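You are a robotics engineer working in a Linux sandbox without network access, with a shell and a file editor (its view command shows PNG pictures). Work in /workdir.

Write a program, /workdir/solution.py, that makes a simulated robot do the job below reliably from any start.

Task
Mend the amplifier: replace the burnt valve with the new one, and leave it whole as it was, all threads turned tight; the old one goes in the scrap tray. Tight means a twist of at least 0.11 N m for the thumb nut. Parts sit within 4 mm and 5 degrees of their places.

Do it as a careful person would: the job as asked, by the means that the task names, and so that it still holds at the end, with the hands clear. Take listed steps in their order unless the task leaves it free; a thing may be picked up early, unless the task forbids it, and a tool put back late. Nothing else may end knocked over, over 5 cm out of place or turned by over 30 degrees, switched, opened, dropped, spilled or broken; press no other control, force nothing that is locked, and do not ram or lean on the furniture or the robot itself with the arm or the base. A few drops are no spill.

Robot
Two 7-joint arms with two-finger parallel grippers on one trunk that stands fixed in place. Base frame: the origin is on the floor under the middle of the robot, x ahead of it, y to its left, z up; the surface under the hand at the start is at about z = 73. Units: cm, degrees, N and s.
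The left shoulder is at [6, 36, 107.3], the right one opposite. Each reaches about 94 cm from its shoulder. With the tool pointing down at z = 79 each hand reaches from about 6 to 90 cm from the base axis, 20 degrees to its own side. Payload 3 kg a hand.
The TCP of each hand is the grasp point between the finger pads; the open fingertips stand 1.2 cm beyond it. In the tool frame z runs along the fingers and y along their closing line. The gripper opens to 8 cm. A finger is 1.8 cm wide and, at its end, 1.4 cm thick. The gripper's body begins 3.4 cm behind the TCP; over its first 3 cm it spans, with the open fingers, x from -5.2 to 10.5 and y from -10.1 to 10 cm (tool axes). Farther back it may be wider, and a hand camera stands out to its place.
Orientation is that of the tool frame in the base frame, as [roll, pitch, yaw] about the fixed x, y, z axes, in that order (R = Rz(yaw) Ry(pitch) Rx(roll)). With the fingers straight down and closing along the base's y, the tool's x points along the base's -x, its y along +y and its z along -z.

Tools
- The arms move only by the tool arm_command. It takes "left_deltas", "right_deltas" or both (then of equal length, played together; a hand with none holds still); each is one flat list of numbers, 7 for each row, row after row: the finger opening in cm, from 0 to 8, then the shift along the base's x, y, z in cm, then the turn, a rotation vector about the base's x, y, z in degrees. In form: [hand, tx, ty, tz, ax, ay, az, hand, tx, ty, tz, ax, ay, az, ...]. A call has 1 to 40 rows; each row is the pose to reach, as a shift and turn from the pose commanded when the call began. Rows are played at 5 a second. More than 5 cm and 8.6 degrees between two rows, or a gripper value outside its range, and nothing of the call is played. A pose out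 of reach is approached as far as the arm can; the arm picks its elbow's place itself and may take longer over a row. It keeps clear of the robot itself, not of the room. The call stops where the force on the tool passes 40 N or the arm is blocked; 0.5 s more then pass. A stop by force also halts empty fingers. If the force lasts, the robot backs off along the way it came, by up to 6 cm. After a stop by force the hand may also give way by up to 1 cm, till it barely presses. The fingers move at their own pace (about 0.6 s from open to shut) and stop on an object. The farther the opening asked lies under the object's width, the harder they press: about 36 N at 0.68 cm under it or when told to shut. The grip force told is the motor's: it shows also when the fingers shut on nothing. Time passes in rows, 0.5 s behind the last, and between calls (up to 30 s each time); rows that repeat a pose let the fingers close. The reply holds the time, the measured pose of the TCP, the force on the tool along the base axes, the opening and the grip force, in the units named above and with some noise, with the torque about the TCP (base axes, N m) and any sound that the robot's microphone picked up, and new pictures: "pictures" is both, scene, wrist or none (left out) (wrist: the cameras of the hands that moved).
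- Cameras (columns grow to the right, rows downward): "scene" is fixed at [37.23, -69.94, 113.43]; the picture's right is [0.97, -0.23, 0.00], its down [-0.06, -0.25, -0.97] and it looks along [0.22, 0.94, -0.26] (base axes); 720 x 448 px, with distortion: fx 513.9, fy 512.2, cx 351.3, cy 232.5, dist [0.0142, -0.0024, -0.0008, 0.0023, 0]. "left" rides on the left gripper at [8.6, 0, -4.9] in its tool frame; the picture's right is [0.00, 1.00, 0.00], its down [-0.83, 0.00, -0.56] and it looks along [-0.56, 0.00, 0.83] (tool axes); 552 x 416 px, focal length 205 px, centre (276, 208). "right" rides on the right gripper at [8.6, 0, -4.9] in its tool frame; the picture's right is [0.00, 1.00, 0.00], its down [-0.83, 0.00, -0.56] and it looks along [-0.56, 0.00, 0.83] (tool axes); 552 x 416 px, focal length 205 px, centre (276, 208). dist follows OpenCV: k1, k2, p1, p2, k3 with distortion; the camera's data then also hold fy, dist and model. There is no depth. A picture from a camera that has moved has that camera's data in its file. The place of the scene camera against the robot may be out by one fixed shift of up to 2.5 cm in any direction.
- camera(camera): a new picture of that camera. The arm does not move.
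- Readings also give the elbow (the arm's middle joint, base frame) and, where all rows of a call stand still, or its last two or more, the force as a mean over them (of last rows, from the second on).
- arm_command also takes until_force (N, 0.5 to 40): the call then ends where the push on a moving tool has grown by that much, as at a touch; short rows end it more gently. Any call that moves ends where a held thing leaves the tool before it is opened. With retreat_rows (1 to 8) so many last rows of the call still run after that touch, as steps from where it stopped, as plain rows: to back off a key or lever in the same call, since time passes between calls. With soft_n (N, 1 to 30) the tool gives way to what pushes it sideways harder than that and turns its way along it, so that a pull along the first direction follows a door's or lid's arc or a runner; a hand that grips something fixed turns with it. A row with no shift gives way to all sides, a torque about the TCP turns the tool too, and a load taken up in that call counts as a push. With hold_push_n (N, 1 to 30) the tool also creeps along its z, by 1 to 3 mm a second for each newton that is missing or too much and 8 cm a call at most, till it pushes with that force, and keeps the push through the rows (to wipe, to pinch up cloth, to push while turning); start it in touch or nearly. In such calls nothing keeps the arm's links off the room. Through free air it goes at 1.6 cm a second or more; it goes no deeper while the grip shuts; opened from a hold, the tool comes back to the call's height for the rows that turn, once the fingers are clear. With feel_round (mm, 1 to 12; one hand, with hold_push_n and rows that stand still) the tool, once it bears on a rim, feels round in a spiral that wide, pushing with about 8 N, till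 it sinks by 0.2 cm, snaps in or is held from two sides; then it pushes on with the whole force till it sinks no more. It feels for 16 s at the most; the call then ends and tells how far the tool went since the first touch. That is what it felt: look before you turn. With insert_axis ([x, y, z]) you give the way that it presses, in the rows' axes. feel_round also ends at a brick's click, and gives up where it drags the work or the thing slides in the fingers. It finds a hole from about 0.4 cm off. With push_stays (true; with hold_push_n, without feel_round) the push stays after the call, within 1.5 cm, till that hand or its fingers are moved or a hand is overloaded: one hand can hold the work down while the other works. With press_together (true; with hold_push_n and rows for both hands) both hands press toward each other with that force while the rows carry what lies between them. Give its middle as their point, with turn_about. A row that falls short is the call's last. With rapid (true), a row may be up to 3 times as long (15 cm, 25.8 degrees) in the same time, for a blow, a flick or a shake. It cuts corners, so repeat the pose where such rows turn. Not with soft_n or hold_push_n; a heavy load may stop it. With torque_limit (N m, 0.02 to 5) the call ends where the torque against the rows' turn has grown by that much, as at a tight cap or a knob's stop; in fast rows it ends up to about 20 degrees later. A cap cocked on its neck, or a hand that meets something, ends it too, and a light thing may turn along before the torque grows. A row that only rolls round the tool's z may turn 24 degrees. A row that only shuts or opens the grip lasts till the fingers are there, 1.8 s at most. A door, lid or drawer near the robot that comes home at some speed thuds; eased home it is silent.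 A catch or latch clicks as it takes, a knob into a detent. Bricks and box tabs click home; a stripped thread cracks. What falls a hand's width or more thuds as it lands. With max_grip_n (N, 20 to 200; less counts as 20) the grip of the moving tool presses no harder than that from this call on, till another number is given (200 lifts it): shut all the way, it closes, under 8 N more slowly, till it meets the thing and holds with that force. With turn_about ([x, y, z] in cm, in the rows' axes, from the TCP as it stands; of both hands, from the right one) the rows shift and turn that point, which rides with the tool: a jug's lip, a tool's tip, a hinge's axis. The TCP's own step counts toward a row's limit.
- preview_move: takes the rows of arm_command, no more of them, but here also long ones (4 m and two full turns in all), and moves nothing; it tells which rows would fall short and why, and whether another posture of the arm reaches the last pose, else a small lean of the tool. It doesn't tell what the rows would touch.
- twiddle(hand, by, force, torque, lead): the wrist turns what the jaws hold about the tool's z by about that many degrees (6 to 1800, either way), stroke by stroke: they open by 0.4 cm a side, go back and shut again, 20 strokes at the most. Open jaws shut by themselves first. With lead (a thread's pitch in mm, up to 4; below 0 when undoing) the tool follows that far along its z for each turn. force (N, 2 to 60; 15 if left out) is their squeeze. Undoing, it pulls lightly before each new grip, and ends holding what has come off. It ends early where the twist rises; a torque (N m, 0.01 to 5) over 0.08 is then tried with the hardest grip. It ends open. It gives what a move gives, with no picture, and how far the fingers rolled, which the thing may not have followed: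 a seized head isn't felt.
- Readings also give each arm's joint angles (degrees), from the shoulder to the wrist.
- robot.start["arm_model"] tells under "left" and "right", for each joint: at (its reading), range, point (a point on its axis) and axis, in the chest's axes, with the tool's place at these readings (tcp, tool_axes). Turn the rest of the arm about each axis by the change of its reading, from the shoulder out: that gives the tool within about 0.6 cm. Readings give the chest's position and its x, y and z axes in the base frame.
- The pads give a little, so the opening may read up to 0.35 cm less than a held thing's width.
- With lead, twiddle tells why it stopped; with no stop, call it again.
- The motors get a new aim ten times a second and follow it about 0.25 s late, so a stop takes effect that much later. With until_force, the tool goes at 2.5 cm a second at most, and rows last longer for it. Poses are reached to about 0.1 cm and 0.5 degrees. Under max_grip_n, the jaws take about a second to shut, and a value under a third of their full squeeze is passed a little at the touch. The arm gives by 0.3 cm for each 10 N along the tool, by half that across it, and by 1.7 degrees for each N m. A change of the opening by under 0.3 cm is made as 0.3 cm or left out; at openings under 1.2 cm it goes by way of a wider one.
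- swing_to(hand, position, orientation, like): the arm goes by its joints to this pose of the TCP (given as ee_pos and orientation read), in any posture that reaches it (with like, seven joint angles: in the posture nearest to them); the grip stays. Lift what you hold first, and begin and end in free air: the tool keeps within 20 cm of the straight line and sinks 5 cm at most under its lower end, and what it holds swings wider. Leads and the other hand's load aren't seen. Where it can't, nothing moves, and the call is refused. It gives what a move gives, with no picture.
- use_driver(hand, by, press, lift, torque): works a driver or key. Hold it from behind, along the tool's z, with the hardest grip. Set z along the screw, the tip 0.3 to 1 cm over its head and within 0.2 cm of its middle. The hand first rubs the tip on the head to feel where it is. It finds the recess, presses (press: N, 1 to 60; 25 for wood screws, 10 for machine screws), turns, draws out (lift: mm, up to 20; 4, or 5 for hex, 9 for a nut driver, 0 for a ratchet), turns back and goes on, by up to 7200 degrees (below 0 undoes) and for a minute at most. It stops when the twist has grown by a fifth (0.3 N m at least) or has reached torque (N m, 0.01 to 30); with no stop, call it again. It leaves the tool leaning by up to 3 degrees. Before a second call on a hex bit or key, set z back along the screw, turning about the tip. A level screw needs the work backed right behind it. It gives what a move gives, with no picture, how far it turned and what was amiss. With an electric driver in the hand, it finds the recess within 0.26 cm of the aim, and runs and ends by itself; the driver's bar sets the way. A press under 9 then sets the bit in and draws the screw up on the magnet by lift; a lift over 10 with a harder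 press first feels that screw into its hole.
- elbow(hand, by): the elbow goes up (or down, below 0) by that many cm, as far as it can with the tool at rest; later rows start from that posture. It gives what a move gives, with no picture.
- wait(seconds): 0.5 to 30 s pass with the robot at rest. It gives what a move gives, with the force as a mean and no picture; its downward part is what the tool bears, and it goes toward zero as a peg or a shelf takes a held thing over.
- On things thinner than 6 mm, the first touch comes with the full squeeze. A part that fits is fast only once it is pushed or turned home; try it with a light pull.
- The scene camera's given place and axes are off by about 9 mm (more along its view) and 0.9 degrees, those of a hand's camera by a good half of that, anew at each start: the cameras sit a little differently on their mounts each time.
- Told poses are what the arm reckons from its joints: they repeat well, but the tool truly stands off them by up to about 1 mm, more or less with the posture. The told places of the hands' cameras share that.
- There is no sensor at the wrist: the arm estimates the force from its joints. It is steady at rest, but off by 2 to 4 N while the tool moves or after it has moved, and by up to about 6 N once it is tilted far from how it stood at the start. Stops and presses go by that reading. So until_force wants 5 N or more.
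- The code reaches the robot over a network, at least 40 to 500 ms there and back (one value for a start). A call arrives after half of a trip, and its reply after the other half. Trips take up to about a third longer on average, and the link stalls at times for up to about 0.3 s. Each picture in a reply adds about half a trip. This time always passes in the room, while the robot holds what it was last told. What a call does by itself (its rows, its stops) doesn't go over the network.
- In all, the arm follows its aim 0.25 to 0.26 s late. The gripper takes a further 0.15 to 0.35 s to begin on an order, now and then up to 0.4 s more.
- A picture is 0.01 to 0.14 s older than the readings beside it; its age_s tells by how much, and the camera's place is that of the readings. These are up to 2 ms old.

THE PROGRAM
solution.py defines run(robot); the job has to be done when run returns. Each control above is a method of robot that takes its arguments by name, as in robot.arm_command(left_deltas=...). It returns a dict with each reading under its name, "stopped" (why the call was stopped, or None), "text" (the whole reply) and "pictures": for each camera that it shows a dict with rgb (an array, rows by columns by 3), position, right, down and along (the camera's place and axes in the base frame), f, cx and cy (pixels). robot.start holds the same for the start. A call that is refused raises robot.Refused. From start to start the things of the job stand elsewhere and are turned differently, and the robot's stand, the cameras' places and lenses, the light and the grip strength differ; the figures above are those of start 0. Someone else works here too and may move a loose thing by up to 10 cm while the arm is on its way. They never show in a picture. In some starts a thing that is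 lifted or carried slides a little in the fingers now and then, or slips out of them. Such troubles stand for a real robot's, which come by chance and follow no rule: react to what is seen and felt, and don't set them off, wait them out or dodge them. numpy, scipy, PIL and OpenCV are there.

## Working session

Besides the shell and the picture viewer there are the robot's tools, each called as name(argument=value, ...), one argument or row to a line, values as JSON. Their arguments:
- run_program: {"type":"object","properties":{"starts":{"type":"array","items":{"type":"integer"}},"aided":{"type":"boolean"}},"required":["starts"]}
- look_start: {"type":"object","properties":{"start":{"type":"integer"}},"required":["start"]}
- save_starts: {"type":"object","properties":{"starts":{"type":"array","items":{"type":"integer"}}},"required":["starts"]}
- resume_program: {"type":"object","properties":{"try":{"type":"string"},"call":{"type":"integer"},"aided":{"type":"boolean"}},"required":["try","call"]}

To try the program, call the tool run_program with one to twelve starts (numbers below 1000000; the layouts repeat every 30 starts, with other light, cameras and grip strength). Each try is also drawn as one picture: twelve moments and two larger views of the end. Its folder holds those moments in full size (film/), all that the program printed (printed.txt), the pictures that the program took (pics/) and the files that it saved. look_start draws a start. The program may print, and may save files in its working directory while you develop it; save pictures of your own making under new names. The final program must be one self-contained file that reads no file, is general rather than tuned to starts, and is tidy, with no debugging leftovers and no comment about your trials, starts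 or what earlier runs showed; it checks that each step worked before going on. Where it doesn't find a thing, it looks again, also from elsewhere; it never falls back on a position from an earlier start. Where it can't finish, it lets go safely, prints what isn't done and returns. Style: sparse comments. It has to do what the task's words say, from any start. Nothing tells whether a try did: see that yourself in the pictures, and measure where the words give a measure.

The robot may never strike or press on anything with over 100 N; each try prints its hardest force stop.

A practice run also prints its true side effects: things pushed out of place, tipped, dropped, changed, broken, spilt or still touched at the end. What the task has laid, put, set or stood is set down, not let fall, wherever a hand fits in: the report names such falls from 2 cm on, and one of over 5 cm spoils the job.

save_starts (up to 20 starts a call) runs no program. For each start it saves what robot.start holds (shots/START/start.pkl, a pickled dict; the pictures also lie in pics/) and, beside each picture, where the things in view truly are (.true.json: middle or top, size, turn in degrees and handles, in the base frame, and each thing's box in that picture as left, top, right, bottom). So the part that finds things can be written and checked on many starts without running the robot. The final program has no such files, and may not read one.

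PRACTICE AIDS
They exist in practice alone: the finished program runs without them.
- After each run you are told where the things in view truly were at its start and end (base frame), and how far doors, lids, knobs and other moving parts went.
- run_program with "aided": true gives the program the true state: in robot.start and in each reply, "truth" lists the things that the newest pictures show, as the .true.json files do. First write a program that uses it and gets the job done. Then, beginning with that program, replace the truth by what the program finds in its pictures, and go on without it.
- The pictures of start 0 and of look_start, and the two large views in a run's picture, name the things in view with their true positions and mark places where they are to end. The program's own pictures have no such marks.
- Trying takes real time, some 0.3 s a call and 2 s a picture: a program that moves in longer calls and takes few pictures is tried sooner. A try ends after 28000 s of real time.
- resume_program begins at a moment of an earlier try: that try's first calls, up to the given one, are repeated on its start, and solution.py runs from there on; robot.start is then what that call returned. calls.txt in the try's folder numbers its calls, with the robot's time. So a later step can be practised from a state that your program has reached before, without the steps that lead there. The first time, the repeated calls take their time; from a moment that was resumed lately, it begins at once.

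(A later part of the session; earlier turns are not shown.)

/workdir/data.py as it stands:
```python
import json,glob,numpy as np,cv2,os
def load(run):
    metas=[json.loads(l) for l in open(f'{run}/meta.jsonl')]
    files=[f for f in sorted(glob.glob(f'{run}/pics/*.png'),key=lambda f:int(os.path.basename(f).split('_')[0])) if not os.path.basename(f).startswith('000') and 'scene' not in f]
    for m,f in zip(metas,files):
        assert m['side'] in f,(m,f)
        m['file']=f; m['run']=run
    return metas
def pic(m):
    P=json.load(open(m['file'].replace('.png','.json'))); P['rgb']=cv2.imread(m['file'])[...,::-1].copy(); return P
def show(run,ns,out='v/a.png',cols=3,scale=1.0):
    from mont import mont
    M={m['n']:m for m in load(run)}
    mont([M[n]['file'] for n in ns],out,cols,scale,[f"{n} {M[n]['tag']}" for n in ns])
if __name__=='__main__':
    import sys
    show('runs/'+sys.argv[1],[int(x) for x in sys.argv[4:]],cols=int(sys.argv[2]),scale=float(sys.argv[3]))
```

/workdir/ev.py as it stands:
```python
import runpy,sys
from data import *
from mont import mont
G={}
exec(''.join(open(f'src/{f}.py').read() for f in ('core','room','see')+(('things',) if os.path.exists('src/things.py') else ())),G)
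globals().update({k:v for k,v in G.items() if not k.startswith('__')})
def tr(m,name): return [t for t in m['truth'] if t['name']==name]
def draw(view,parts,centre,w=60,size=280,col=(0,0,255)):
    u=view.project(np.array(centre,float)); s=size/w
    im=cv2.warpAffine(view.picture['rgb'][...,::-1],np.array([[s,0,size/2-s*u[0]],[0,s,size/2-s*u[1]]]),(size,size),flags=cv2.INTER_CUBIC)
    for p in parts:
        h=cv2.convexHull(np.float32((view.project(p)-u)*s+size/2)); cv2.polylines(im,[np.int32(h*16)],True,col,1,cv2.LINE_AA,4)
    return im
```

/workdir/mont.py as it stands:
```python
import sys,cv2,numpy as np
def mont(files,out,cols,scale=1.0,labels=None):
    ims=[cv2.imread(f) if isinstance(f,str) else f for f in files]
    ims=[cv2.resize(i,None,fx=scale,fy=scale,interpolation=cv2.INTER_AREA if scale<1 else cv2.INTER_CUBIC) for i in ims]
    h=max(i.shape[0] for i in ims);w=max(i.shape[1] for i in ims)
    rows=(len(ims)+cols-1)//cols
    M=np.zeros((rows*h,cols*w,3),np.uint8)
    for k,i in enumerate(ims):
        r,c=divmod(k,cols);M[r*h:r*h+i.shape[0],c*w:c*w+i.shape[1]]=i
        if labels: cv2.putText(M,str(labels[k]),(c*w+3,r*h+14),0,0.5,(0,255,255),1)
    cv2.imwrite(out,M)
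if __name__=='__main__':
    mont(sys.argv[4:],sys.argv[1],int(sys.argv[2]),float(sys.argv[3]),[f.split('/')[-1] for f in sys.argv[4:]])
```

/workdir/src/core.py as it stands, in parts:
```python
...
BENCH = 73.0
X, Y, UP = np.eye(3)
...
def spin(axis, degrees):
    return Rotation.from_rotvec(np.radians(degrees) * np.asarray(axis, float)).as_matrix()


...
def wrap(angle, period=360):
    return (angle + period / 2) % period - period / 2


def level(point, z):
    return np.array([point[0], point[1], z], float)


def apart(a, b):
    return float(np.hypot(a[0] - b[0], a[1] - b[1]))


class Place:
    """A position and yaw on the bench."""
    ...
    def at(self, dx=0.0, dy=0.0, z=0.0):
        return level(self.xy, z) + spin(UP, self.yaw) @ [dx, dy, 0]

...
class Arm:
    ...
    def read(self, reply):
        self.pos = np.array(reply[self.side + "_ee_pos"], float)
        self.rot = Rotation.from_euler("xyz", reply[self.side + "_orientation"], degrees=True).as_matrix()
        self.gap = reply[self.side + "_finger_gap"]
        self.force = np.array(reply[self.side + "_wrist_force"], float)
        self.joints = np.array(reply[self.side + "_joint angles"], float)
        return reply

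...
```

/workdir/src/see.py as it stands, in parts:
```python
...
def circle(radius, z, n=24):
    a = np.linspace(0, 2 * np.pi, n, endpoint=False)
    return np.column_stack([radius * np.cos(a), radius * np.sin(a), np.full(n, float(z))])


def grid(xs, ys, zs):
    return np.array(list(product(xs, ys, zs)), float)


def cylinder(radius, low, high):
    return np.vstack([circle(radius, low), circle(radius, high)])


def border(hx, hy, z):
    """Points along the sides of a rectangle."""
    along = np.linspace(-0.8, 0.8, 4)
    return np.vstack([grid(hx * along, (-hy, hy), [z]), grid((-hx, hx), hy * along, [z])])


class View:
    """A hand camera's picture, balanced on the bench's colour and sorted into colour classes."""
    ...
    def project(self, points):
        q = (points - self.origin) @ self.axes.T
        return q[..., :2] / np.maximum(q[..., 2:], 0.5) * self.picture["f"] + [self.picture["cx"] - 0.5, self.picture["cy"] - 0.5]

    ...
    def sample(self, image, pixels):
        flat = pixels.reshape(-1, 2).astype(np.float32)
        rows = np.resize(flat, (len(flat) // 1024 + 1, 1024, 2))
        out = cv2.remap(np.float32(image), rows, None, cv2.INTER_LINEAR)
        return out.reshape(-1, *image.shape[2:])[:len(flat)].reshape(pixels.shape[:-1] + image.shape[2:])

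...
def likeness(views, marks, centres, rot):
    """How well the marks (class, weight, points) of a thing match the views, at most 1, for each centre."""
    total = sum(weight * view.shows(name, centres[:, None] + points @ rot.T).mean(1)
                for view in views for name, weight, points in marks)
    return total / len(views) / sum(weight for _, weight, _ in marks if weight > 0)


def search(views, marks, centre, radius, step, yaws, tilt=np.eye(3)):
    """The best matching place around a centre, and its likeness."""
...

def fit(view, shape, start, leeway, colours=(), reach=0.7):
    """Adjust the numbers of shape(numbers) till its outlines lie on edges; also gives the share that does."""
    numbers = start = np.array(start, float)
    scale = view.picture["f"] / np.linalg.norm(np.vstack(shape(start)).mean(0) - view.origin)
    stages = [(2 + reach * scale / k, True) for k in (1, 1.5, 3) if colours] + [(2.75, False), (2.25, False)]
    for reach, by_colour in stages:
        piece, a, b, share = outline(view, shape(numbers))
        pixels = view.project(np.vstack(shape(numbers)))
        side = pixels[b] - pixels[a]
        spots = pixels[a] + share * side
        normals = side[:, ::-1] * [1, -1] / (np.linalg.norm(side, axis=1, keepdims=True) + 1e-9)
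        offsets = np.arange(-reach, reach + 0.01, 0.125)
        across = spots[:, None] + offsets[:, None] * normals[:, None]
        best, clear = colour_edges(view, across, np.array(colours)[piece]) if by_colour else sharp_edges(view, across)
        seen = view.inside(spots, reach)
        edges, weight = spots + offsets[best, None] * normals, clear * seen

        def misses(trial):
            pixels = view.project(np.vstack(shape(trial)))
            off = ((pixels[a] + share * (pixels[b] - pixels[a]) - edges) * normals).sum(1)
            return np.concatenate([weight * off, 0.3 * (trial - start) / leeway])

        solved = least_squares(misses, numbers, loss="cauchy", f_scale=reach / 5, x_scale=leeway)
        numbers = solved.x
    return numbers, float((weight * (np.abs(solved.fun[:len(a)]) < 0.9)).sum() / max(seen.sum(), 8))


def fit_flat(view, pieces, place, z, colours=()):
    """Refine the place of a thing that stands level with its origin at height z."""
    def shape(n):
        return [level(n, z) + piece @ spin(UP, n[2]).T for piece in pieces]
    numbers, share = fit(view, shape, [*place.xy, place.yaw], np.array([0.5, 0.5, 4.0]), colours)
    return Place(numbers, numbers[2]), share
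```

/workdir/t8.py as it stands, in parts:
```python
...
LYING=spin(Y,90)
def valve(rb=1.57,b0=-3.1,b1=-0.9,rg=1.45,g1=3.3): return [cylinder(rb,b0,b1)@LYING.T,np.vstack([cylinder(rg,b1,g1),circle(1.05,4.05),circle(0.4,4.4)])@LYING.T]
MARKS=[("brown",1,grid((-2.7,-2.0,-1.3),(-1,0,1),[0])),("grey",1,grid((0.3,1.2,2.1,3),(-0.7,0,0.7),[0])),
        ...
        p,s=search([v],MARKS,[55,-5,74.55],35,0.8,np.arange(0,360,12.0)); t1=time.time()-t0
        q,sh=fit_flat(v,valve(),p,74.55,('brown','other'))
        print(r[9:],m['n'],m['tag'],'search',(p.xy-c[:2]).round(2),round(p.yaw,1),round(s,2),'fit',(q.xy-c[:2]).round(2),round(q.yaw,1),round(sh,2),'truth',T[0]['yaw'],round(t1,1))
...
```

View /workdir/v/a.png

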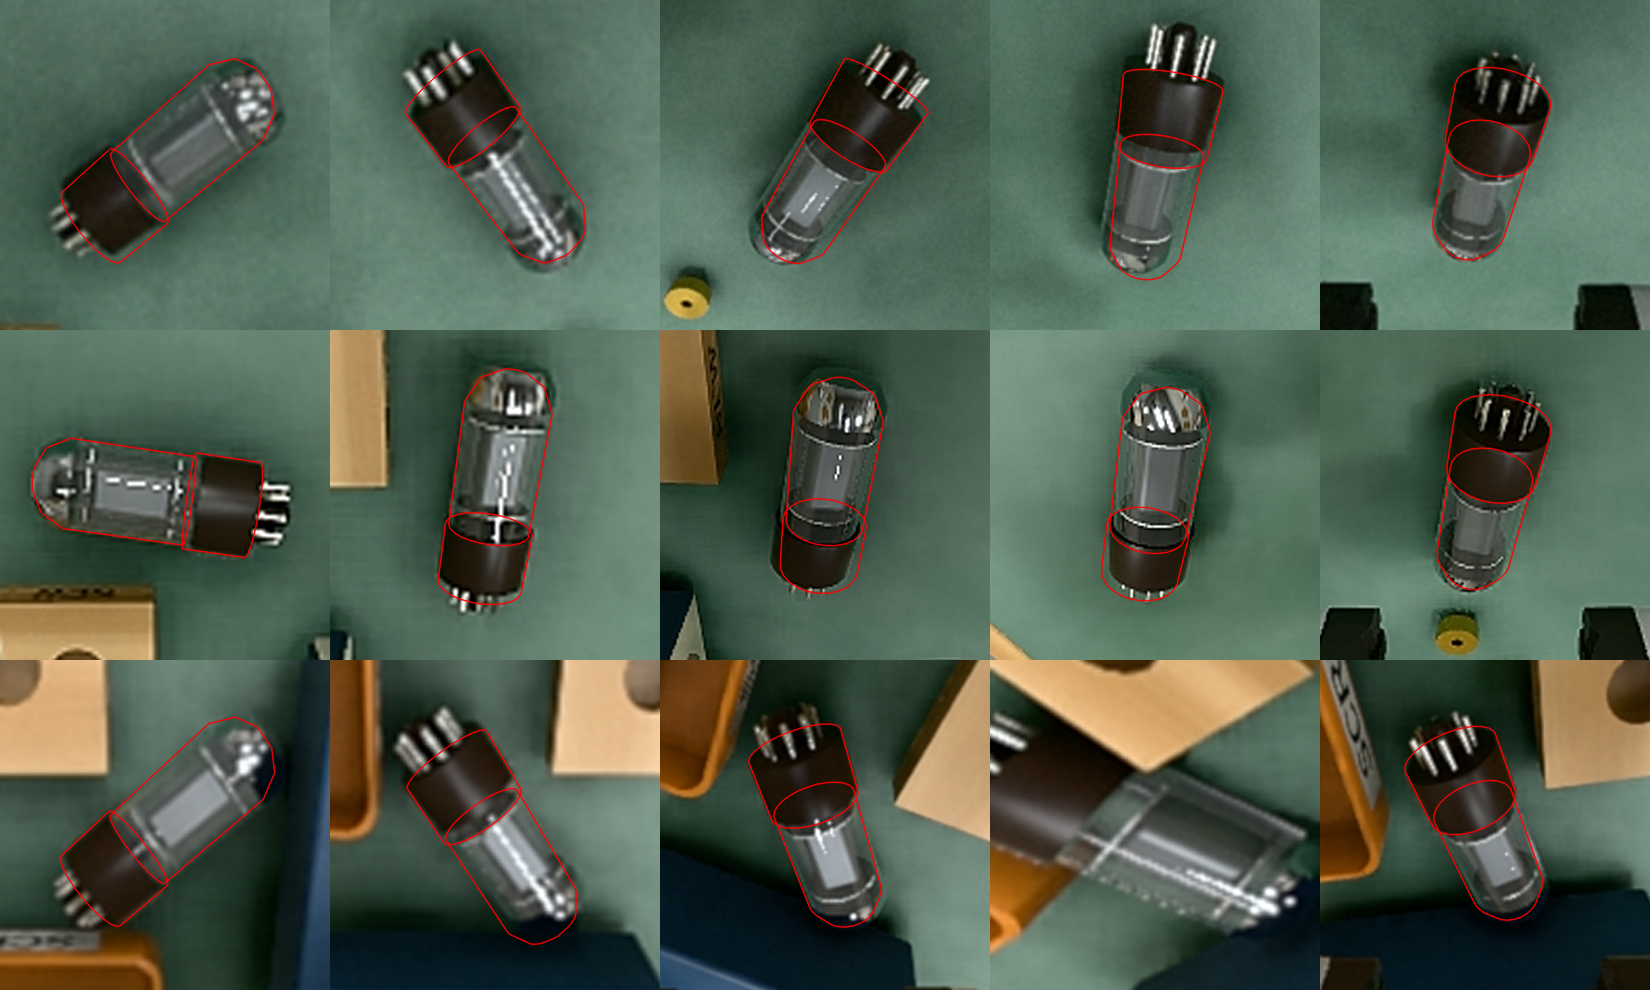

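```bash
cd /workdir; cat > t9.py <<'E'
from ev import *
LYING=spin(Y,90)
ims=[]
for r,n,h in (('015_start0',53,124.5),('015_start0',55,48.3),('015_start0',52,124.5),('015_start0',51,124.5),('015_start10',51,262),('015_start10',52,262),('015_start10',53,262),('015_start10',58,54)):
    m={m['n']:m for m in load('runs/'+r)}[n]; v=View(pic(m),np.load(f"runs/{r}/mount_{m['side']}.npy"))
    c=np.array([t for t in tr(m,'valve') if t['tilt']>10][0]['centre']); P=Place(c,h)
    xs=np.arange(-5.5,5.5,0.025); ys=np.arange(-2.5,2.5,0.025)
    pts=level(c,74.55)+grid(xs,ys,[0])@spin(UP,h).T
    a=v.sample(v.rgb,v.project(pts)).reshape(len(xs),len(ys),3)[...,::-1].clip(0,255).astype(np.uint8).copy()
    b=v.sample(np.uint8(255*np.dstack([v.classes['grey'],v.classes['bench'],v.classes['brown']])),v.project(pts)).reshape(len(xs),len(ys),3).astype(np.uint8).copy()
    for im in (a,b):
        for x in range(-5,6): cv2.line(im,(0,int((x+5.5)*40)),(14,int((x+5.5)*40)),(0,255,255))
        for y in (-1.5,-1,0,1,1.5): cv2.line(im,(int((y+2.5)*40),0),(int((y+2.5)*40),440),(0,200,255) if y else (255,255,255),1) if im is b else 0
    ims.append(np.vstack([a,b]))
mont(ims,'v/a.png',8)
E
python3 t9.py
```

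```text
(no output)
```

View /workdir/v/a.png

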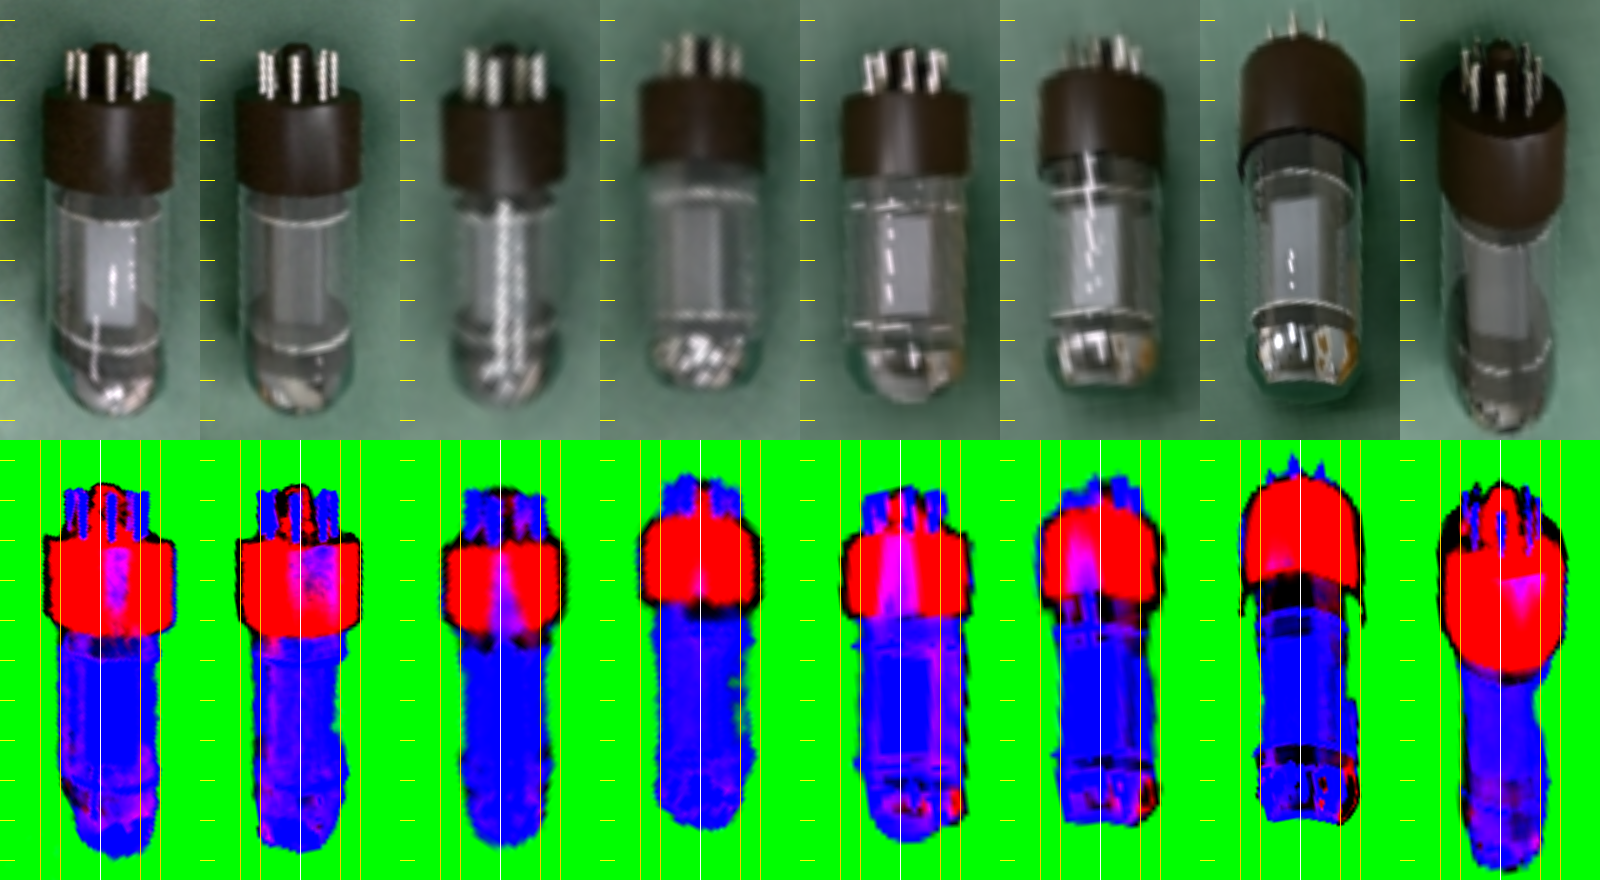

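```bash
cd /workdir; python3 - <<'E'
s=open('src/see.py').read()
s=s.replace("def fit(view, shape, start, leeway, colours=(), reach=0.7):","def fit(view, shape, start, leeway, colours=(), sharp=True):")
s=s.replace("[(2 + reach * scale / k, True) for k in (1, 1.5, 3) if colours] + [(2.75, False), (2.25, False)]","[(2 + cm * scale, True) for cm in (0.8, 0.6, 0.4) if colours] + [(px, False) for px in (2.75, 2.25) if sharp]")
s=s.replace('''loss="cauchy", f_scale=reach / 5,''','''loss="soft_l1" if by_colour else "cauchy", f_scale=reach / 5,''')
s=s.replace("(np.abs(solved.fun[:len(a)]) < 0.9)","(np.abs(solved.fun[:len(a)]) < 0.4 * reach)")
s=s.replace("def fit_flat(view, pieces, place, z, colours=()):","def fit_flat(view, pieces, place, z, colours=(), sharp=True):").replace("4.0]), colours)","4.0]), colours, sharp)")
open('src/see.py','w').write(s)
s=open('t8.py').read()
s=s.replace("def valve(rb=1.57,b0=-3.1,b1=-0.9,rg=1.45,g1=3.3)","def valve(rb=1.53,b0=-3.2,b1=-1.0,rg=1.17,g1=3.4)").replace("circle(1.05,4.05),circle(0.4,4.4)","circle(0.6,4.2)").replace("('brown','other'))","('brown','other'),False)")
open('t8.py','w').write(s)
E
python3 t8.py
```

```text
0 1 survey search [ 0.41 -0.47] 122.9 0.99 fit [ 0.03 -0.17] 124.4 0.5 truth 46.0 0.5
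0 2 survey search [ 0.25 -0.12] 121.0 0.96 fit [-0.07 -0.07] 123.8 0.55 truth 46.0 0.5
0 51 find search [ 0.41 -0.41] 122.9 1.0 fit [-0.02 -0.06] 124.5 0.6 truth 46.0 0.5
0 52 find search [-0.2  -0.12] 122.9 0.98 fit [-0.16  0.06] 126.0 0.56 truth 46.0 0.4
0 53 hover search [-0.07 -0.12] 125.8 1.0 fit [-0.25  0.03] 123.8 0.58 truth 46.0 0.5
0 55 relaid search [0.13 0.15] 49.9 1.0 fit [0.12 0.05] 48.1 0.52 truth -30.0 0.5
0 56 find search [ 0.13 -0.3 ] 50.9 0.99 fit [ 0.15 -0.04] 48.1 0.64 truth -30.0 0.5
0 57 find search [-0.13  0.02] 48.0 0.98 fit [0.02 0.14] 45.7 0.52 truth -30.0 0.5
0 58 hover search [0.45 0.44] 49.9 1.0 fit [0.11 0.08] 48.4 0.51 truth -30.0 0.5
10 1 survey search [0.21 0.15] 270.7 0.97 fit [ 0.29 -0.18] 261.5 0.68 truth -177.0 0.4
10 2 survey search [0.53 0.37] 263.0 0.99 fit [ 0.22 -0.03] 266.4 0.55 truth -177.0 0.5
10 51 find search [0.53 0.18] 262.6 1.0 fit [ 0.22 -0.19] 263.1 0.65 truth -177.0 0.4
10 52 find search [-0.05  0.63] 259.2 0.99 fit [0.09 0.05] 264.2 0.65 truth -177.0 0.5
10 53 hover search [0.08 1.17] 261.1 0.98 fit [0.1  0.03] 265.2 0.55 truth -177.0 0.5
10 55 relaid search [-0.58 -0.88] 55.7 0.99 fit [-0.13 -0.2 ] 53.6 0.55 truth -25.0 0.5
10 56 find search [ 0.09 -0.4 ] 55.2 1.0 fit [ 0.09 -0.06] 53.7 0.71 truth -25.0 0.5
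10 57 find search [-0.23 -0.08] 52.8 0.97 fit [-0.02  0.04] 53.2 0.58 truth -25.0 0.5
10 58 hover search [0.35 0.53] 54.7 0.99 fit [-0.    0.06] 54.2 0.62 truth -25.0 0.5
19 1 survey search [ 0.35 -0.28] 334.1 0.97 fit [ 0.22 -0.06] 333.0 0.62 truth 61.0 0.4
19 2 survey search [ 0.48 -0.15] 336.0 0.96 fit [ 0.13 -0.13] 335.6 0.65 truth 61.0 0.4
25 1 survey search [ 1.08 -0.75] 134.9 0.92 fit [ 0.54 -0.31] 133.0 0.5 truth -153.0 0.5
25 2 survey search [ 0.5 -0.3] 124.3 0.91 fit [ 0.29 -0.12] 126.4 0.45 truth -153.0 0.5
25 51 find search [ 0.05 -0.43] 128.2 0.96 fit [ 0.18 -0.06] 128.8 0.51 truth -153.0 0.5
25 52 find search [0.21 0.02] 135.8 0.94 fit [-0.05  0.24] 128.3 0.61 truth -153.0 0.5
25 53 hover search [-0.3   0.37] 124.8 0.92 fit [0.07 0.1 ] 128.0 0.54 truth -153.0 0.5
25 55 relaid search [-20.    25.51] 151.7 0.88 fit [-20.01  25.6 ] 146.5 0.22 truth -179.0 0.5
25 56 find search [ 0.32 -0.22] 96.0 0.95 fit [ 0.15 -0.04] 103.0 0.6 truth -179.0 0.4
25 57 find search [0.13 0.1 ] 108.0 0.95 fit [0.03 0.38] 101.7 0.54 truth -179.0 0.4
25 58 hover search [0.13 0.58] 107.0 0.91 fit [0.06 0.11] 102.4 0.47 truth -179.0 0.5
```

```bash
cd /workdir; sed -n '/^def fit(/,$p' src/see.py
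cat > src/things.py <<'E'


def around(points, centres):
    return (centres[:, None] + points).reshape(-1, 3)


def rod(radius, heights):
    return np.vstack([circle(radius, z, 8) for z in heights])


def plate(hx, hy, *heights):
    return grid((-hx, hx), (-hy, hy), heights or [0])


class Kind:
    """How a thing looks when it rests: origin `height` above its support, x along its length."""

    def __init__(self, name, height, marks, pieces, colours=(), sharp=True, period=180, step=0.8, least=(0.6, 0.4)):
        self.name, self.height, self.marks, self.period, self.step, self.least = name, height, marks, period, step, least
        self.pieces, self.colours, self.sharp = pieces, colours, sharp

    def spot(self, view, centre, radius, floor=BENCH, yaws=None):
        """Its place within a radius of a centre, or None; also gives the likeness."""
        z = floor + self.height
        yaws = np.arange(0, self.period or 1, 10.0) if yaws is None else yaws
        place, alike = search([view], self.marks, level(centre, z), radius, self.step, yaws)
        place, share = fit_flat(view, self.pieces, place, z, self.colours, self.sharp)
        return place, alike, share


LYING = spin(Y, 90)
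NUT = Kind("thumb nut", 1.3, [("brass", 1, circle(0.62, 0, 8)), ("brass", -0.6, circle(1.25, 0, 12)), ("brass", -0.15, circle(0, 0, 1))],
           [circle(1.0, 0)], period=0, step=0.3)
CAGE = Kind("cage", 9.7, [("dark", 1, grid(np.linspace(-9.5, 9.5, 8), (-3.5, -1.8, 1.8, 3.5), [0])), ("dark", -0.5, border(10.6, 4.6, 0)),
                          ("light", 0.2, grid((-3, -1.5, 0, 1.5, 3), [0], [2.9]))], [plate(10, 4)])
DAMPER = Kind("damper", 1.5, [("red", 1, grid(np.linspace(-4.6, 4.6, 6), (-1.6, 0, 1.6), [0])), ("red", -0.7, border(5.6, 2.6, 0))],
              [plate(5, 2, 0, -1.5)], ("red",))
TRAY = Kind("scrap tray", 3.2, [("orange", 1, grid(np.linspace(-5.6, 5.6, 6), (-3.6, -1.2, 1.2, 3.6), [0])), ("orange", -0.7, border(6.9, 4.9, 0))],
            [np.vstack([plate(6.25, 3.6), plate(5.6, 4.25)])], ("orange",))
VALVE = Kind("valve", 1.55, [("brown", 1, grid((-2.8, -2.1, -1.4), (-1, 0, 1), [0])), ("grey", 1, grid((0.3, 1.2, 2.1, 3), (-0.7, 0, 0.7), [0])),
                             ("bench", 0.7, np.vstack([grid((-2.5, -1, 0.5, 2, 3.5), (-2.3, 2.3), [0]), grid((-5.6, 5.6), (-1, 0, 1), [0])]))],
             [cylinder(1.53, -3.2, -1.0) @ LYING.T, np.vstack([cylinder(1.17, -1.0, 3.4), circle(0.6, 4.2)]) @ LYING.T],
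             ("brown", "other"), sharp=False, period=360)
E
cat > t10.py <<'E'
from ev import *
import time
ims=[]
for r in ('015_start0','015_start10','015_start19','015_start25'):
  for m in load('runs/'+r):
    for K,name,tags,top in ((CAGE,'valve cage',('survey','cage_on','cage_parked','cage_bench','cage_done','top7'),-3.4),(DAMPER,'valve damper',('damper_on','damper_parked','damper_bench','damper_done','top7'),-.7),(TRAY,'scrap tray',('survey','tray','tray_done','tray_over'),-1.6)):
        if m['tag'] not in tags or not tr(m,name) or m['tag']=='survey' and m['n'] not in (1,2): continue
        if r[-2:] in ('10','19') and K is not TRAY and m['tag'] not in ('survey','top7'): continue
        t=tr(m,name)[0]; c=np.array(t['centre']); v=View(pic(m),np.load(f"runs/{r}/mount_{m['side']}.npy"))
        floor=BENCH if t['foot_top_z'][0]<74 else {CAGE:79.2,DAMPER:86.5}[K]
        t0=time.time(); p,a,s=K.spot(v,c+[3.3,-4.1,0],25,floor)
        print(r[9:],m['n'],m['tag'],K.name,(p.xy-c[:2]).round(2),round(wrap(p.yaw-t['yaw'],180),1),round(a,2),round(s,2),round(time.time()-t0,1))
        if K is TRAY or apart(p.xy,c)>0.25: ims.append(draw(v,[p.at(z=floor+K.height)+x@spin(UP,p.yaw).T for x in K.pieces],p.at(z=floor+K.height),205*(18 if K is TRAY else 30)/np.linalg.norm(c-v.origin),270))
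mont(ims[:24],'v/a.png',6)
E
python3 t10.py
```

```text
def fit(view, shape, start, leeway, colours=(), sharp=True):
    """Adjust the numbers of shape(numbers) till its outlines lie on edges; also gives the share that does."""
    numbers = start = np.array(start, float)
    scale = view.picture["f"] / np.linalg.norm(np.vstack(shape(start)).mean(0) - view.origin)
    stages = [(2 + cm * scale, True) for cm in (0.8, 0.6, 0.4) if colours] + [(px, False) for px in (2.75, 2.25) if sharp]
    for reach, by_colour in stages:
        piece, a, b, share = outline(view, shape(numbers))
        pixels = view.project(np.vstack(shape(numbers)))
        side = pixels[b] - pixels[a]
        spots = pixels[a] + share * side
        normals = side[:, ::-1] * [1, -1] / (np.linalg.norm(side, axis=1, keepdims=True) + 1e-9)
        offsets = np.arange(-reach, reach + 0.01, 0.125)
        across = spots[:, None] + offsets[:, None] * normals[:, None]
        best, clear = colour_edges(view, across, np.array(colours)[piece]) if by_colour else sharp_edges(view, across)
        seen = view.inside(spots, reach)
        edges, weight = spots + offsets[best, None] * normals, clear * seen

        def misses(trial):
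            pixels = view.project(np.vstack(shape(trial)))
            off = ((pixels[a] + share * (pixels[b] - pixels[a]) - edges) * normals).sum(1)
            return np.concatenate([weight * off, 0.3 * (trial - start) / leeway])

        solved = least_squares(misses, numbers, loss="soft_l1" if by_colour else "cauchy", f_scale=reach / 5, x_scale=leeway)
        numbers = solved.x
    return numbers, float((weight * (np.abs(solved.fun[:len(a)]) < 0.4 * reach)).sum() / max(seen.sum(), 8))


def fit_flat(view, pieces, place, z, colours=(), sharp=True):
    """Refine the place of a thing that stands level with its origin at height z."""
    def shape(n):
        return [level(n, z) + piece @ spin(UP, n[2]).T for piece in pieces]
    numbers, share = fit(view, shape, [*place.xy, place.yaw], np.array([0.5, 0.5, 4.0]), colours, sharp)
    return Place(numbers, numbers[2]), share
0 1 survey cage [-0.23 -0.06] -1.1 0.77 0.54 0.5
0 1 survey scrap tray [-0.19 -0.06] -0.5 0.96 0.77 0.3
0 2 survey cage [-0.1 -0.1] -0.2 0.74 0.8 0.3
0 2 survey scrap tray [-0.02 -0.16] 0.0 0.96 0.73 0.2
0 29 cage_on cage [ 0.01 -0.09] -0.1 0.92 0.92 0.2
0 33 cage_parked cage [ 0.06 -0.12] 0.2 0.98 0.87 0.2
0 34 damper_on damper [-0.03 -0.1 ] 0.0 1.0 0.98 0.2
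0 35 damper_on damper [-0.03 -0.1 ] 0.0 1.0 0.98 0.2
0 38 damper_parked damper [ 0.04 -0.12] -0.5 1.0 1.0 0.2
0 45 top7 cage [ 0.06 -0.88] 0.1 0.88 0.72 0.2
0 45 top7 damper [ 0.13 -0.02] -0.3 1.0 1.0 0.2
0 48 tray scrap tray [ 0.03 -0.07] 0.1 1.0 0.6 0.2
0 49 tray_over scrap tray [-0.   -0.71] 0.2 0.92 0.52 0.2
0 50 tray_done scrap tray [-0.05 -0.5 ] 0.0 0.81 0.71 0.2
0 61 top7 cage [-0.63 -0.91] 1.4 0.89 0.28 0.2
0 61 top7 damper [ 0.14 -0.01] -0.4 1.0 1.0 0.2
0 69 damper_bench damper [ 0.06 -0.13] -0.5 1.0 1.0 0.2
0 72 damper_done damper [-0.02 -0.11] 0.1 1.0 0.96 0.2
0 73 cage_bench cage [ 0.05 -0.09] 0.1 0.99 0.93 0.3
0 77 cage_done cage [-0.01 -0.09] -0.7 0.92 0.43 0.3
10 1 survey cage [-0.16 -0.05] -0.3 0.79 0.66 0.2
10 2 survey cage [-0.08 -0.05] -0.1 0.71 0.73 0.3
10 45 top7 cage [-0.69 -0.74] -0.4 0.87 0.47 0.2
10 45 top7 damper [ 0.24 -0.06] 0.7 1.0 0.98 0.2
10 48 tray scrap tray [ 0.05 -0.04] 0.4 1.0 0.77 0.2
10 49 tray_over scrap tray [-0.   -0.96] -0.3 0.88 0.47 0.2
10 50 tray_done scrap tray [-0.04 -0.42] 0.3 0.82 0.62 0.2
10 61 top7 cage [-0.37 -0.62] 2.9 0.88 0.6 0.2
10 61 top7 damper [ 0.23 -0.08] 0.7 1.0 0.9 0.1
19 1 survey cage [-0.1  -0.06] 0.1 0.8 0.74 0.2
19 1 survey scrap tray [-0.06 -0.08] 0.1 1.0 0.76 0.2
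19 2 survey cage [-0.44 -0.68] 3.3 0.76 0.45 0.2
19 2 survey scrap tray [-0.08 -0.38] -0.2 0.98 0.72 0.2
25 1 survey cage [ 0.07 -0.04] 0.0 0.76 0.78 0.2
25 2 survey cage [-0.72 -0.79] 0.4 0.72 0.32 0.2
25 29 cage_on cage [0.07 0.  ] -0.0 0.9 0.95 0.2
25 33 cage_parked cage [ 0.08 -0.02] 0.1 1.0 0.89 0.2
25 34 damper_on damper [ 0.07 -0.03] -0.1 1.0 0.94 0.2
25 35 damper_on damper [ 0.06 -0.03] -0.1 1.0 0.94 0.2
25 38 damper_parked damper [0.15 0.03] 0.2 1.0 1.0 0.2
25 45 top7 cage [-0.67 -0.92] -1.7 0.93 0.26 0.3
25 45 top7 damper [ 0.12 -0.04] -0.0 1.0 1.0 0.2
25 48 tray scrap tray [ 0.08 -0.04] -0.0 1.0 0.79 0.2
25 49 tray_over scrap tray [ 0.09 -0.82] 0.1 0.88 0.67 0.2
25 50 tray_done scrap tray [ 0.08 -0.37] 0.2 0.8 0.74 0.2
25 77 top7 cage [-0.4  -0.95] 3.0 0.92 0.38 0.3
25 77 top7 damper [ 0.1  -0.11] -0.0 1.0 1.0 0.2
25 85 damper_bench damper [0.17 0.  ] 0.2 1.0 0.99 0.2
25 88 damper_done damper [  6.94 -28.87] -60.6 0.66 0.29 0.2
25 89 cage_bench cage [ 0.09 -0.03] 0.1 1.0 0.95 0.3
25 93 cage_done cage [ 0.04 -0.08] 0.4 0.9 0.65 0.3
```

View /workdir/v/a.png

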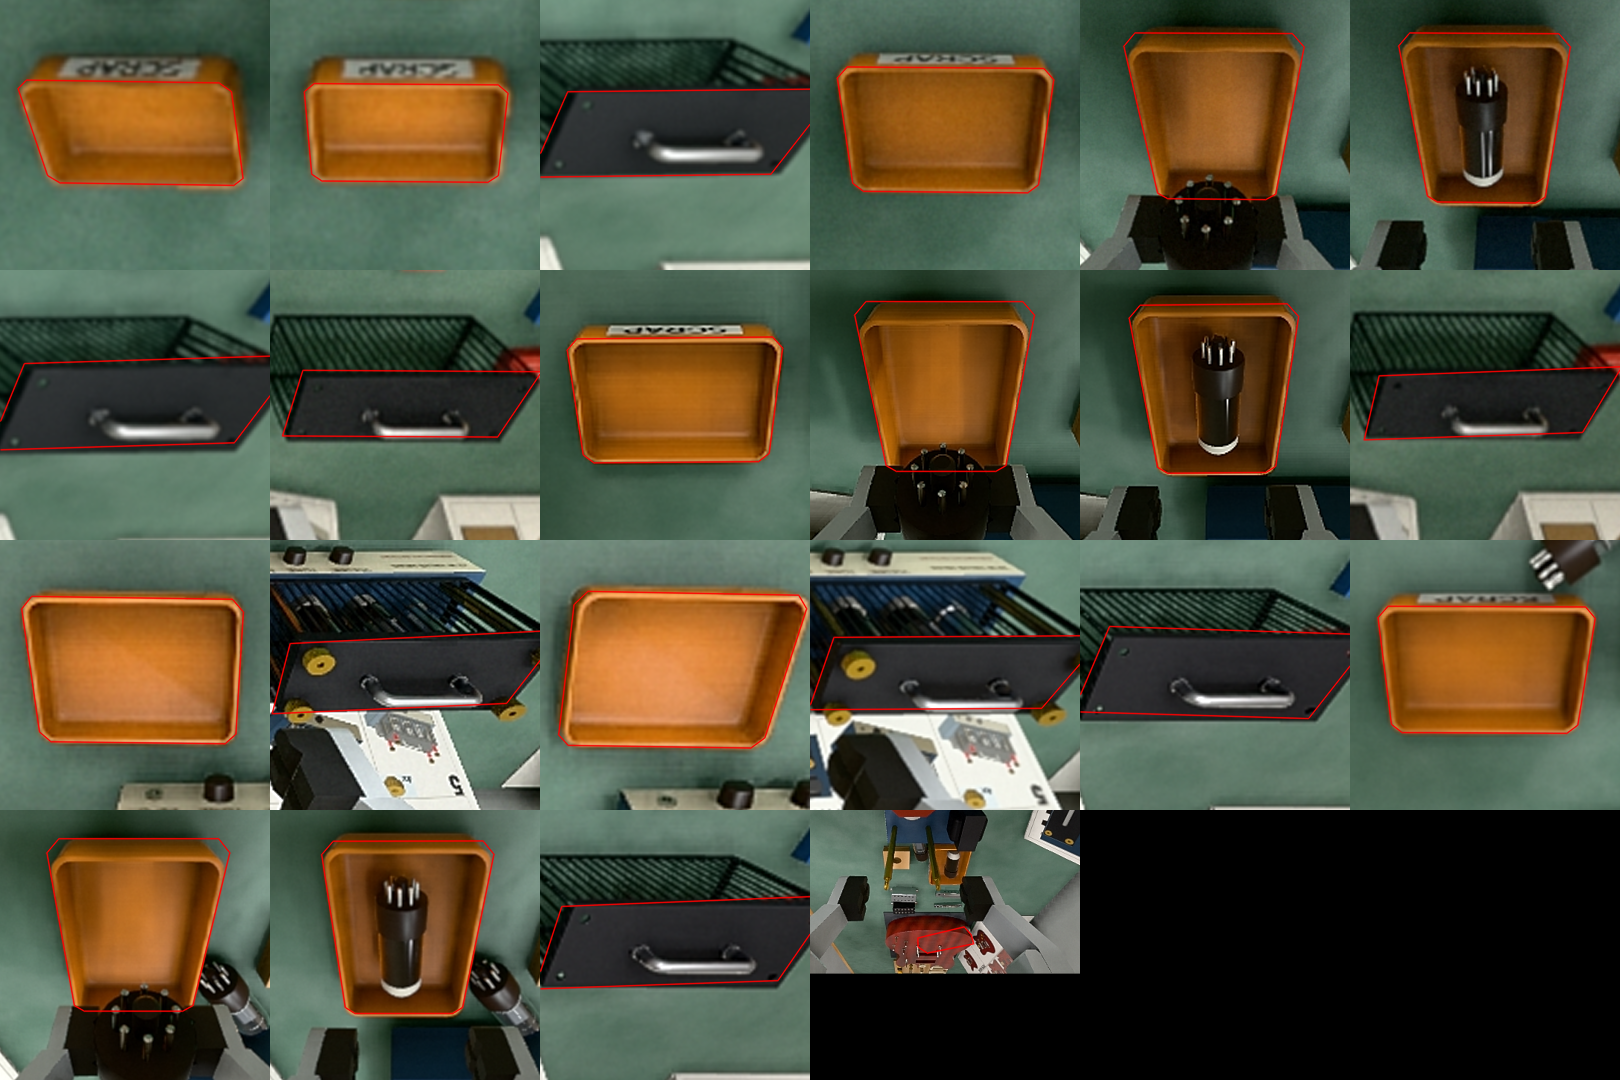

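```bash
cd /workdir; cat >> src/see.py <<'E'


def fit_free(view, pieces, pos, rot, colours=(), sharp=True, leeway=(0.5, 0.5, 0.5, 5, 5, 5)):
    """Refine the whole pose of a thing; the leeway is along and about its own axes."""
    def pose(n):
        return pos + rot @ n[:3], rot @ Rotation.from_rotvec(n[3:], degrees=True).as_matrix()

    def shape(n):
        at, turn = pose(n)
        return [at + piece @ turn.T for piece in pieces]
    numbers, share = fit(view, shape, np.zeros(6), np.array(leeway, float), colours, sharp)
    return (*pose(numbers), share)
E
cat > t11.py <<'E'
from ev import *
import time
ims=[]
FLIP=np.diag([-1.,1,-1])
NUTP=[cylinder(0.98,-0.8,0),circle(0.98,0)]
for r in ('015_start0','015_start10','015_start25'):
  for m in load('runs/'+r):
    for name,tags,pieces,cols,dz,top in (('thumb nut',('nut_held','stud','nut_spot'),NUTP,('olive','brass'),-0.1,0.65),('valve cage',('cage_held','cage_over','cage_spot'),CAGE.pieces,('dark',),-2.5,3.4),('valve damper',('damper_held','damper_over','damper_spot'),DAMPER.pieces,('red',),0.3,0.75)):
        if m['tag'] not in tags or not tr(m,name): continue
        if name=='thumb nut' and (r[-2:]!='t0' and m['n']>10 or 12<m['n']<79): continue
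        pos,rot=np.array(m['pos']),np.array(m['rot']); t=min(tr(m,name),key=lambda t:np.linalg.norm(t['centre']-pos)); c=np.array(t['centre'])+top*UP
        v=View(pic(m),np.load(f"runs/{r}/mount_{m['side']}.npy")); R=rot@FLIP; out=[]
        for e in (0,1):
            R0=R@spin(Y,4*e); t0=time.time()
            p,Q,s=fit_free(v,pieces,pos+dz*UP+e*R@[0.3,0,-0.3],R0,cols,leeway=(.5,.1,.5,1,5,1))
            out.append(f"{(R.T@(p-c)).round(2)} {Rotation.from_matrix(R.T@Q).as_rotvec(degrees=True).round(1)} {s:.2f}")
        print(r[9:],m['n'],m['tag'],*out,round(time.time()-t0,1))
        ims.append(draw(v,[p+x@Q.T for x in pieces],p+R@[-1,0,0]*(name!='thumb nut'),{'thumb nut':80,'valve cage':480,'valve damper':220}[name],230))
mont(ims[:28],'v/a.png',7)
E
python3 t11.py
```

```text
0 8 nut_held [ 0.13  0.08 -0.7 ] [ -0.1 -53.    0.2] 0.62 [ 0.1   0.08 -0.69] [ -0.4 -52.9  -0.2] 0.58 0.0
0 9 nut_spot [ 0.1  -0.15 -0.09] [ 0.4 -3.   0.3] 0.71 [ 0.08 -0.14 -0.08] [ 0.2 -2.5  0.5] 0.73 0.0
0 12 nut_held [ 0.17  0.06 -0.61] [  1.2 -46.4  -0.3] 0.44 [ 0.02  0.07 -0.61] [ -0.1 -53.9  -0.2] 0.58 0.0
0 31 cage_held [ 0.05  0.07 -0.07] [-0.7  0.2 -0.2] 0.87 [ 0.05  0.06 -0.07] [-0.6  0.2 -0.2] 0.88 0.0
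0 32 cage_spot [ 0.09  0.05 -0.18] [-1.4  0.1 -0.1] 0.89 [ 0.09  0.05 -0.18] [-1.4  0.1 -0.1] 0.89 0.0
0 36 damper_held [ 0.16  0.02 -0.12] [-1.1 -0.  -0.1] 0.80 [ 0.16  0.02 -0.12] [-1.2  0.  -0.1] 0.82 0.0
0 37 damper_spot [ 0.13 -0.11 -0.11] [-0.1 -0.3 -0.3] 0.92 [ 0.13 -0.1  -0.11] [-0.2 -0.3 -0.3] 0.91 0.0
0 70 damper_held [ 0.06 -0.11 -0.02] [-0.  -0.5 -0.5] 0.92 [ 0.06 -0.11 -0.02] [ 0.  -0.5 -0.5] 0.92 0.0
0 71 damper_over [ 0.17 -0.   -0.09] [-0.3 -0.5 -0.3] 0.83 [ 0.16 -0.   -0.08] [-0.3 -0.5 -0.2] 0.82 0.0
0 74 cage_held [ 0.11  0.09 -0.15] [-1.3 -0.2  0.1] 0.88 [ 0.11  0.09 -0.15] [-1.3 -0.2  0.1] 0.87 0.0
0 75 cage_over [ 0.08  0.01 -0.15] [-1.  -0.2  0. ] 0.88 [ 0.08  0.01 -0.15] [-1.  -0.2  0. ] 0.88 0.0
0 79 nut_held [ 0.05 -0.12 -0.01] [-2.  -0.9 -0. ] 0.80 [ 0.02 -0.12  0.01] [-1.8 -0.9 -0.2] 0.80 0.0
0 80 stud [-0.09 -0.04 -0.03] [-0.9 -0.6 -0.6] 0.75 [-0.07 -0.04 -0.04] [-0.9 -0.8 -0.9] 0.74 0.0
0 84 nut_held [-0.02 -0.13  0.02] [-0.3 -0.4 -0.7] 0.78 [-0.02 -0.13  0.02] [-0.4 -0.4 -0.6] 0.78 0.0
0 85 stud [-0.12 -0.04  0.03] [ 0.1 -0.4 -0.7] 0.74 [-0.12 -0.04  0.03] [ 0.1 -0.3 -0.7] 0.75 0.0
0 89 nut_held [ 0.17 -0.13 -0.17] [-0.1 -5.4 -0.1] 0.67 [ 0.23 -0.13 -0.25] [-0.3 -8.9 -0.3] 0.59 0.0
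0 90 stud [-0.09  0.03 -0.05] [-0.1 -9.6 -0.1] 0.62 [ 0.1   0.04 -0.58] [ -0.6 -53.7  -0.4] 0.64 0.0
0 94 nut_held [ 0.04 -0.07 -0.2 ] [ -0.5 -11.3  -0.2] 0.53 [ 0.47 -0.04 -0.76] [ -5.6 -42.7  -0.1] 0.54 0.0
0 95 stud [ 0.    0.15 -0.01] [ 0.1 -1.4 -0.1] 0.75 [ 0.05  0.14 -0.19] [ -0.3 -16.   -0.2] 0.50 0.0
10 8 nut_held [ 0.09 -0.01 -0.23] [ -0.3 -16.9   0.6] 0.43 [ 0.11  0.01 -0.28] [ -3.2 -26.6   0.2] 0.52 0.0
10 9 nut_spot [ 0.28 -0.08 -0.43] [ -3.7 -23.6   0.2] 0.41 [-0.04 -0.08 -0.03] [-0.5 -3.8 -1. ] 0.62 0.0
10 31 cage_held [ 0.04  0.1  -0.06] [-0.9 -0.1 -0.2] 0.83 [ 0.04  0.1  -0.06] [-0.9 -0.1 -0.2] 0.83 0.0
10 32 cage_spot [ 0.08  0.12 -0.08] [-0.4 -0.1 -0.2] 0.89 [ 0.08  0.13 -0.08] [-0.4 -0.1 -0.2] 0.89 0.0
10 36 damper_held [ 0.1   0.17 -0.02] [-0.2 -0.2 -0.5] 0.95 [ 0.1   0.17 -0.02] [-0.2 -0.1 -0.5] 0.96 0.0
10 37 damper_spot [ 0.23 -0.09 -0.03] [ 0.3  0.  -0.4] 0.93 [ 0.23 -0.09 -0.03] [ 0.3  0.  -0.4] 0.92 0.0
25 8 nut_held [ 0.04 -0.01 -0.63] [ -0.5 -51.9   0.3] 0.53 [ 0.06 -0.02 -0.64] [ -0.1 -51.6   0.4] 0.59 0.0
25 9 nut_spot [ 0.44  0.07 -0.37] [ -1.2 -21.9  -0.1] 0.47 [ 0.47  0.07 -0.39] [ -1.2 -23.8   0. ] 0.43 0.2
25 31 cage_held [ 0.18  0.06 -0.12] [-0.1 -0.1 -0. ] 0.83 [ 0.18  0.06 -0.12] [-0.1 -0.1 -0. ] 0.83 0.0
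25 32 cage_spot [ 0.21  0.11 -0.14] [ 0.1 -0.1 -0.1] 0.86 [ 0.2   0.11 -0.14] [ 0.  -0.1 -0.1] 0.86 0.0
25 36 damper_held [ 0.08  0.06 -0.05] [-0.  -0.3 -0.2] 0.89 [ 0.08  0.06 -0.05] [-0.  -0.3 -0.2] 0.89 0.0
25 37 damper_spot [ 0.19  0.05 -0.08] [ 0.1 -0.3 -0.2] 0.96 [ 0.19  0.05 -0.08] [ 0.1 -0.3 -0.2] 0.96 0.0
25 86 damper_held [ 0.21 -0.04 -0.11] [-0.1 -0.2 -0.2] 0.94 [ 0.21 -0.04 -0.11] [-0.1 -0.2 -0.2] 0.94 0.0
25 87 damper_over [0.03 0.11 0.15] [ 1.5 -2.8  0.9] 0.66 [0.03 0.11 0.15] [ 1.8 -2.9  1. ] 0.65 0.0
25 90 cage_held [ 0.17  0.11 -0.06] [0.8 0.4 0.1] 0.86 [ 0.16  0.11 -0.06] [0.8 0.4 0.1] 0.86 0.1
25 91 cage_over [ 0.22  0.09 -0.07] [0.3 0.3 0.1] 0.82 [ 0.22  0.09 -0.07] [0.3 0.3 0.1] 0.83 0.0
```

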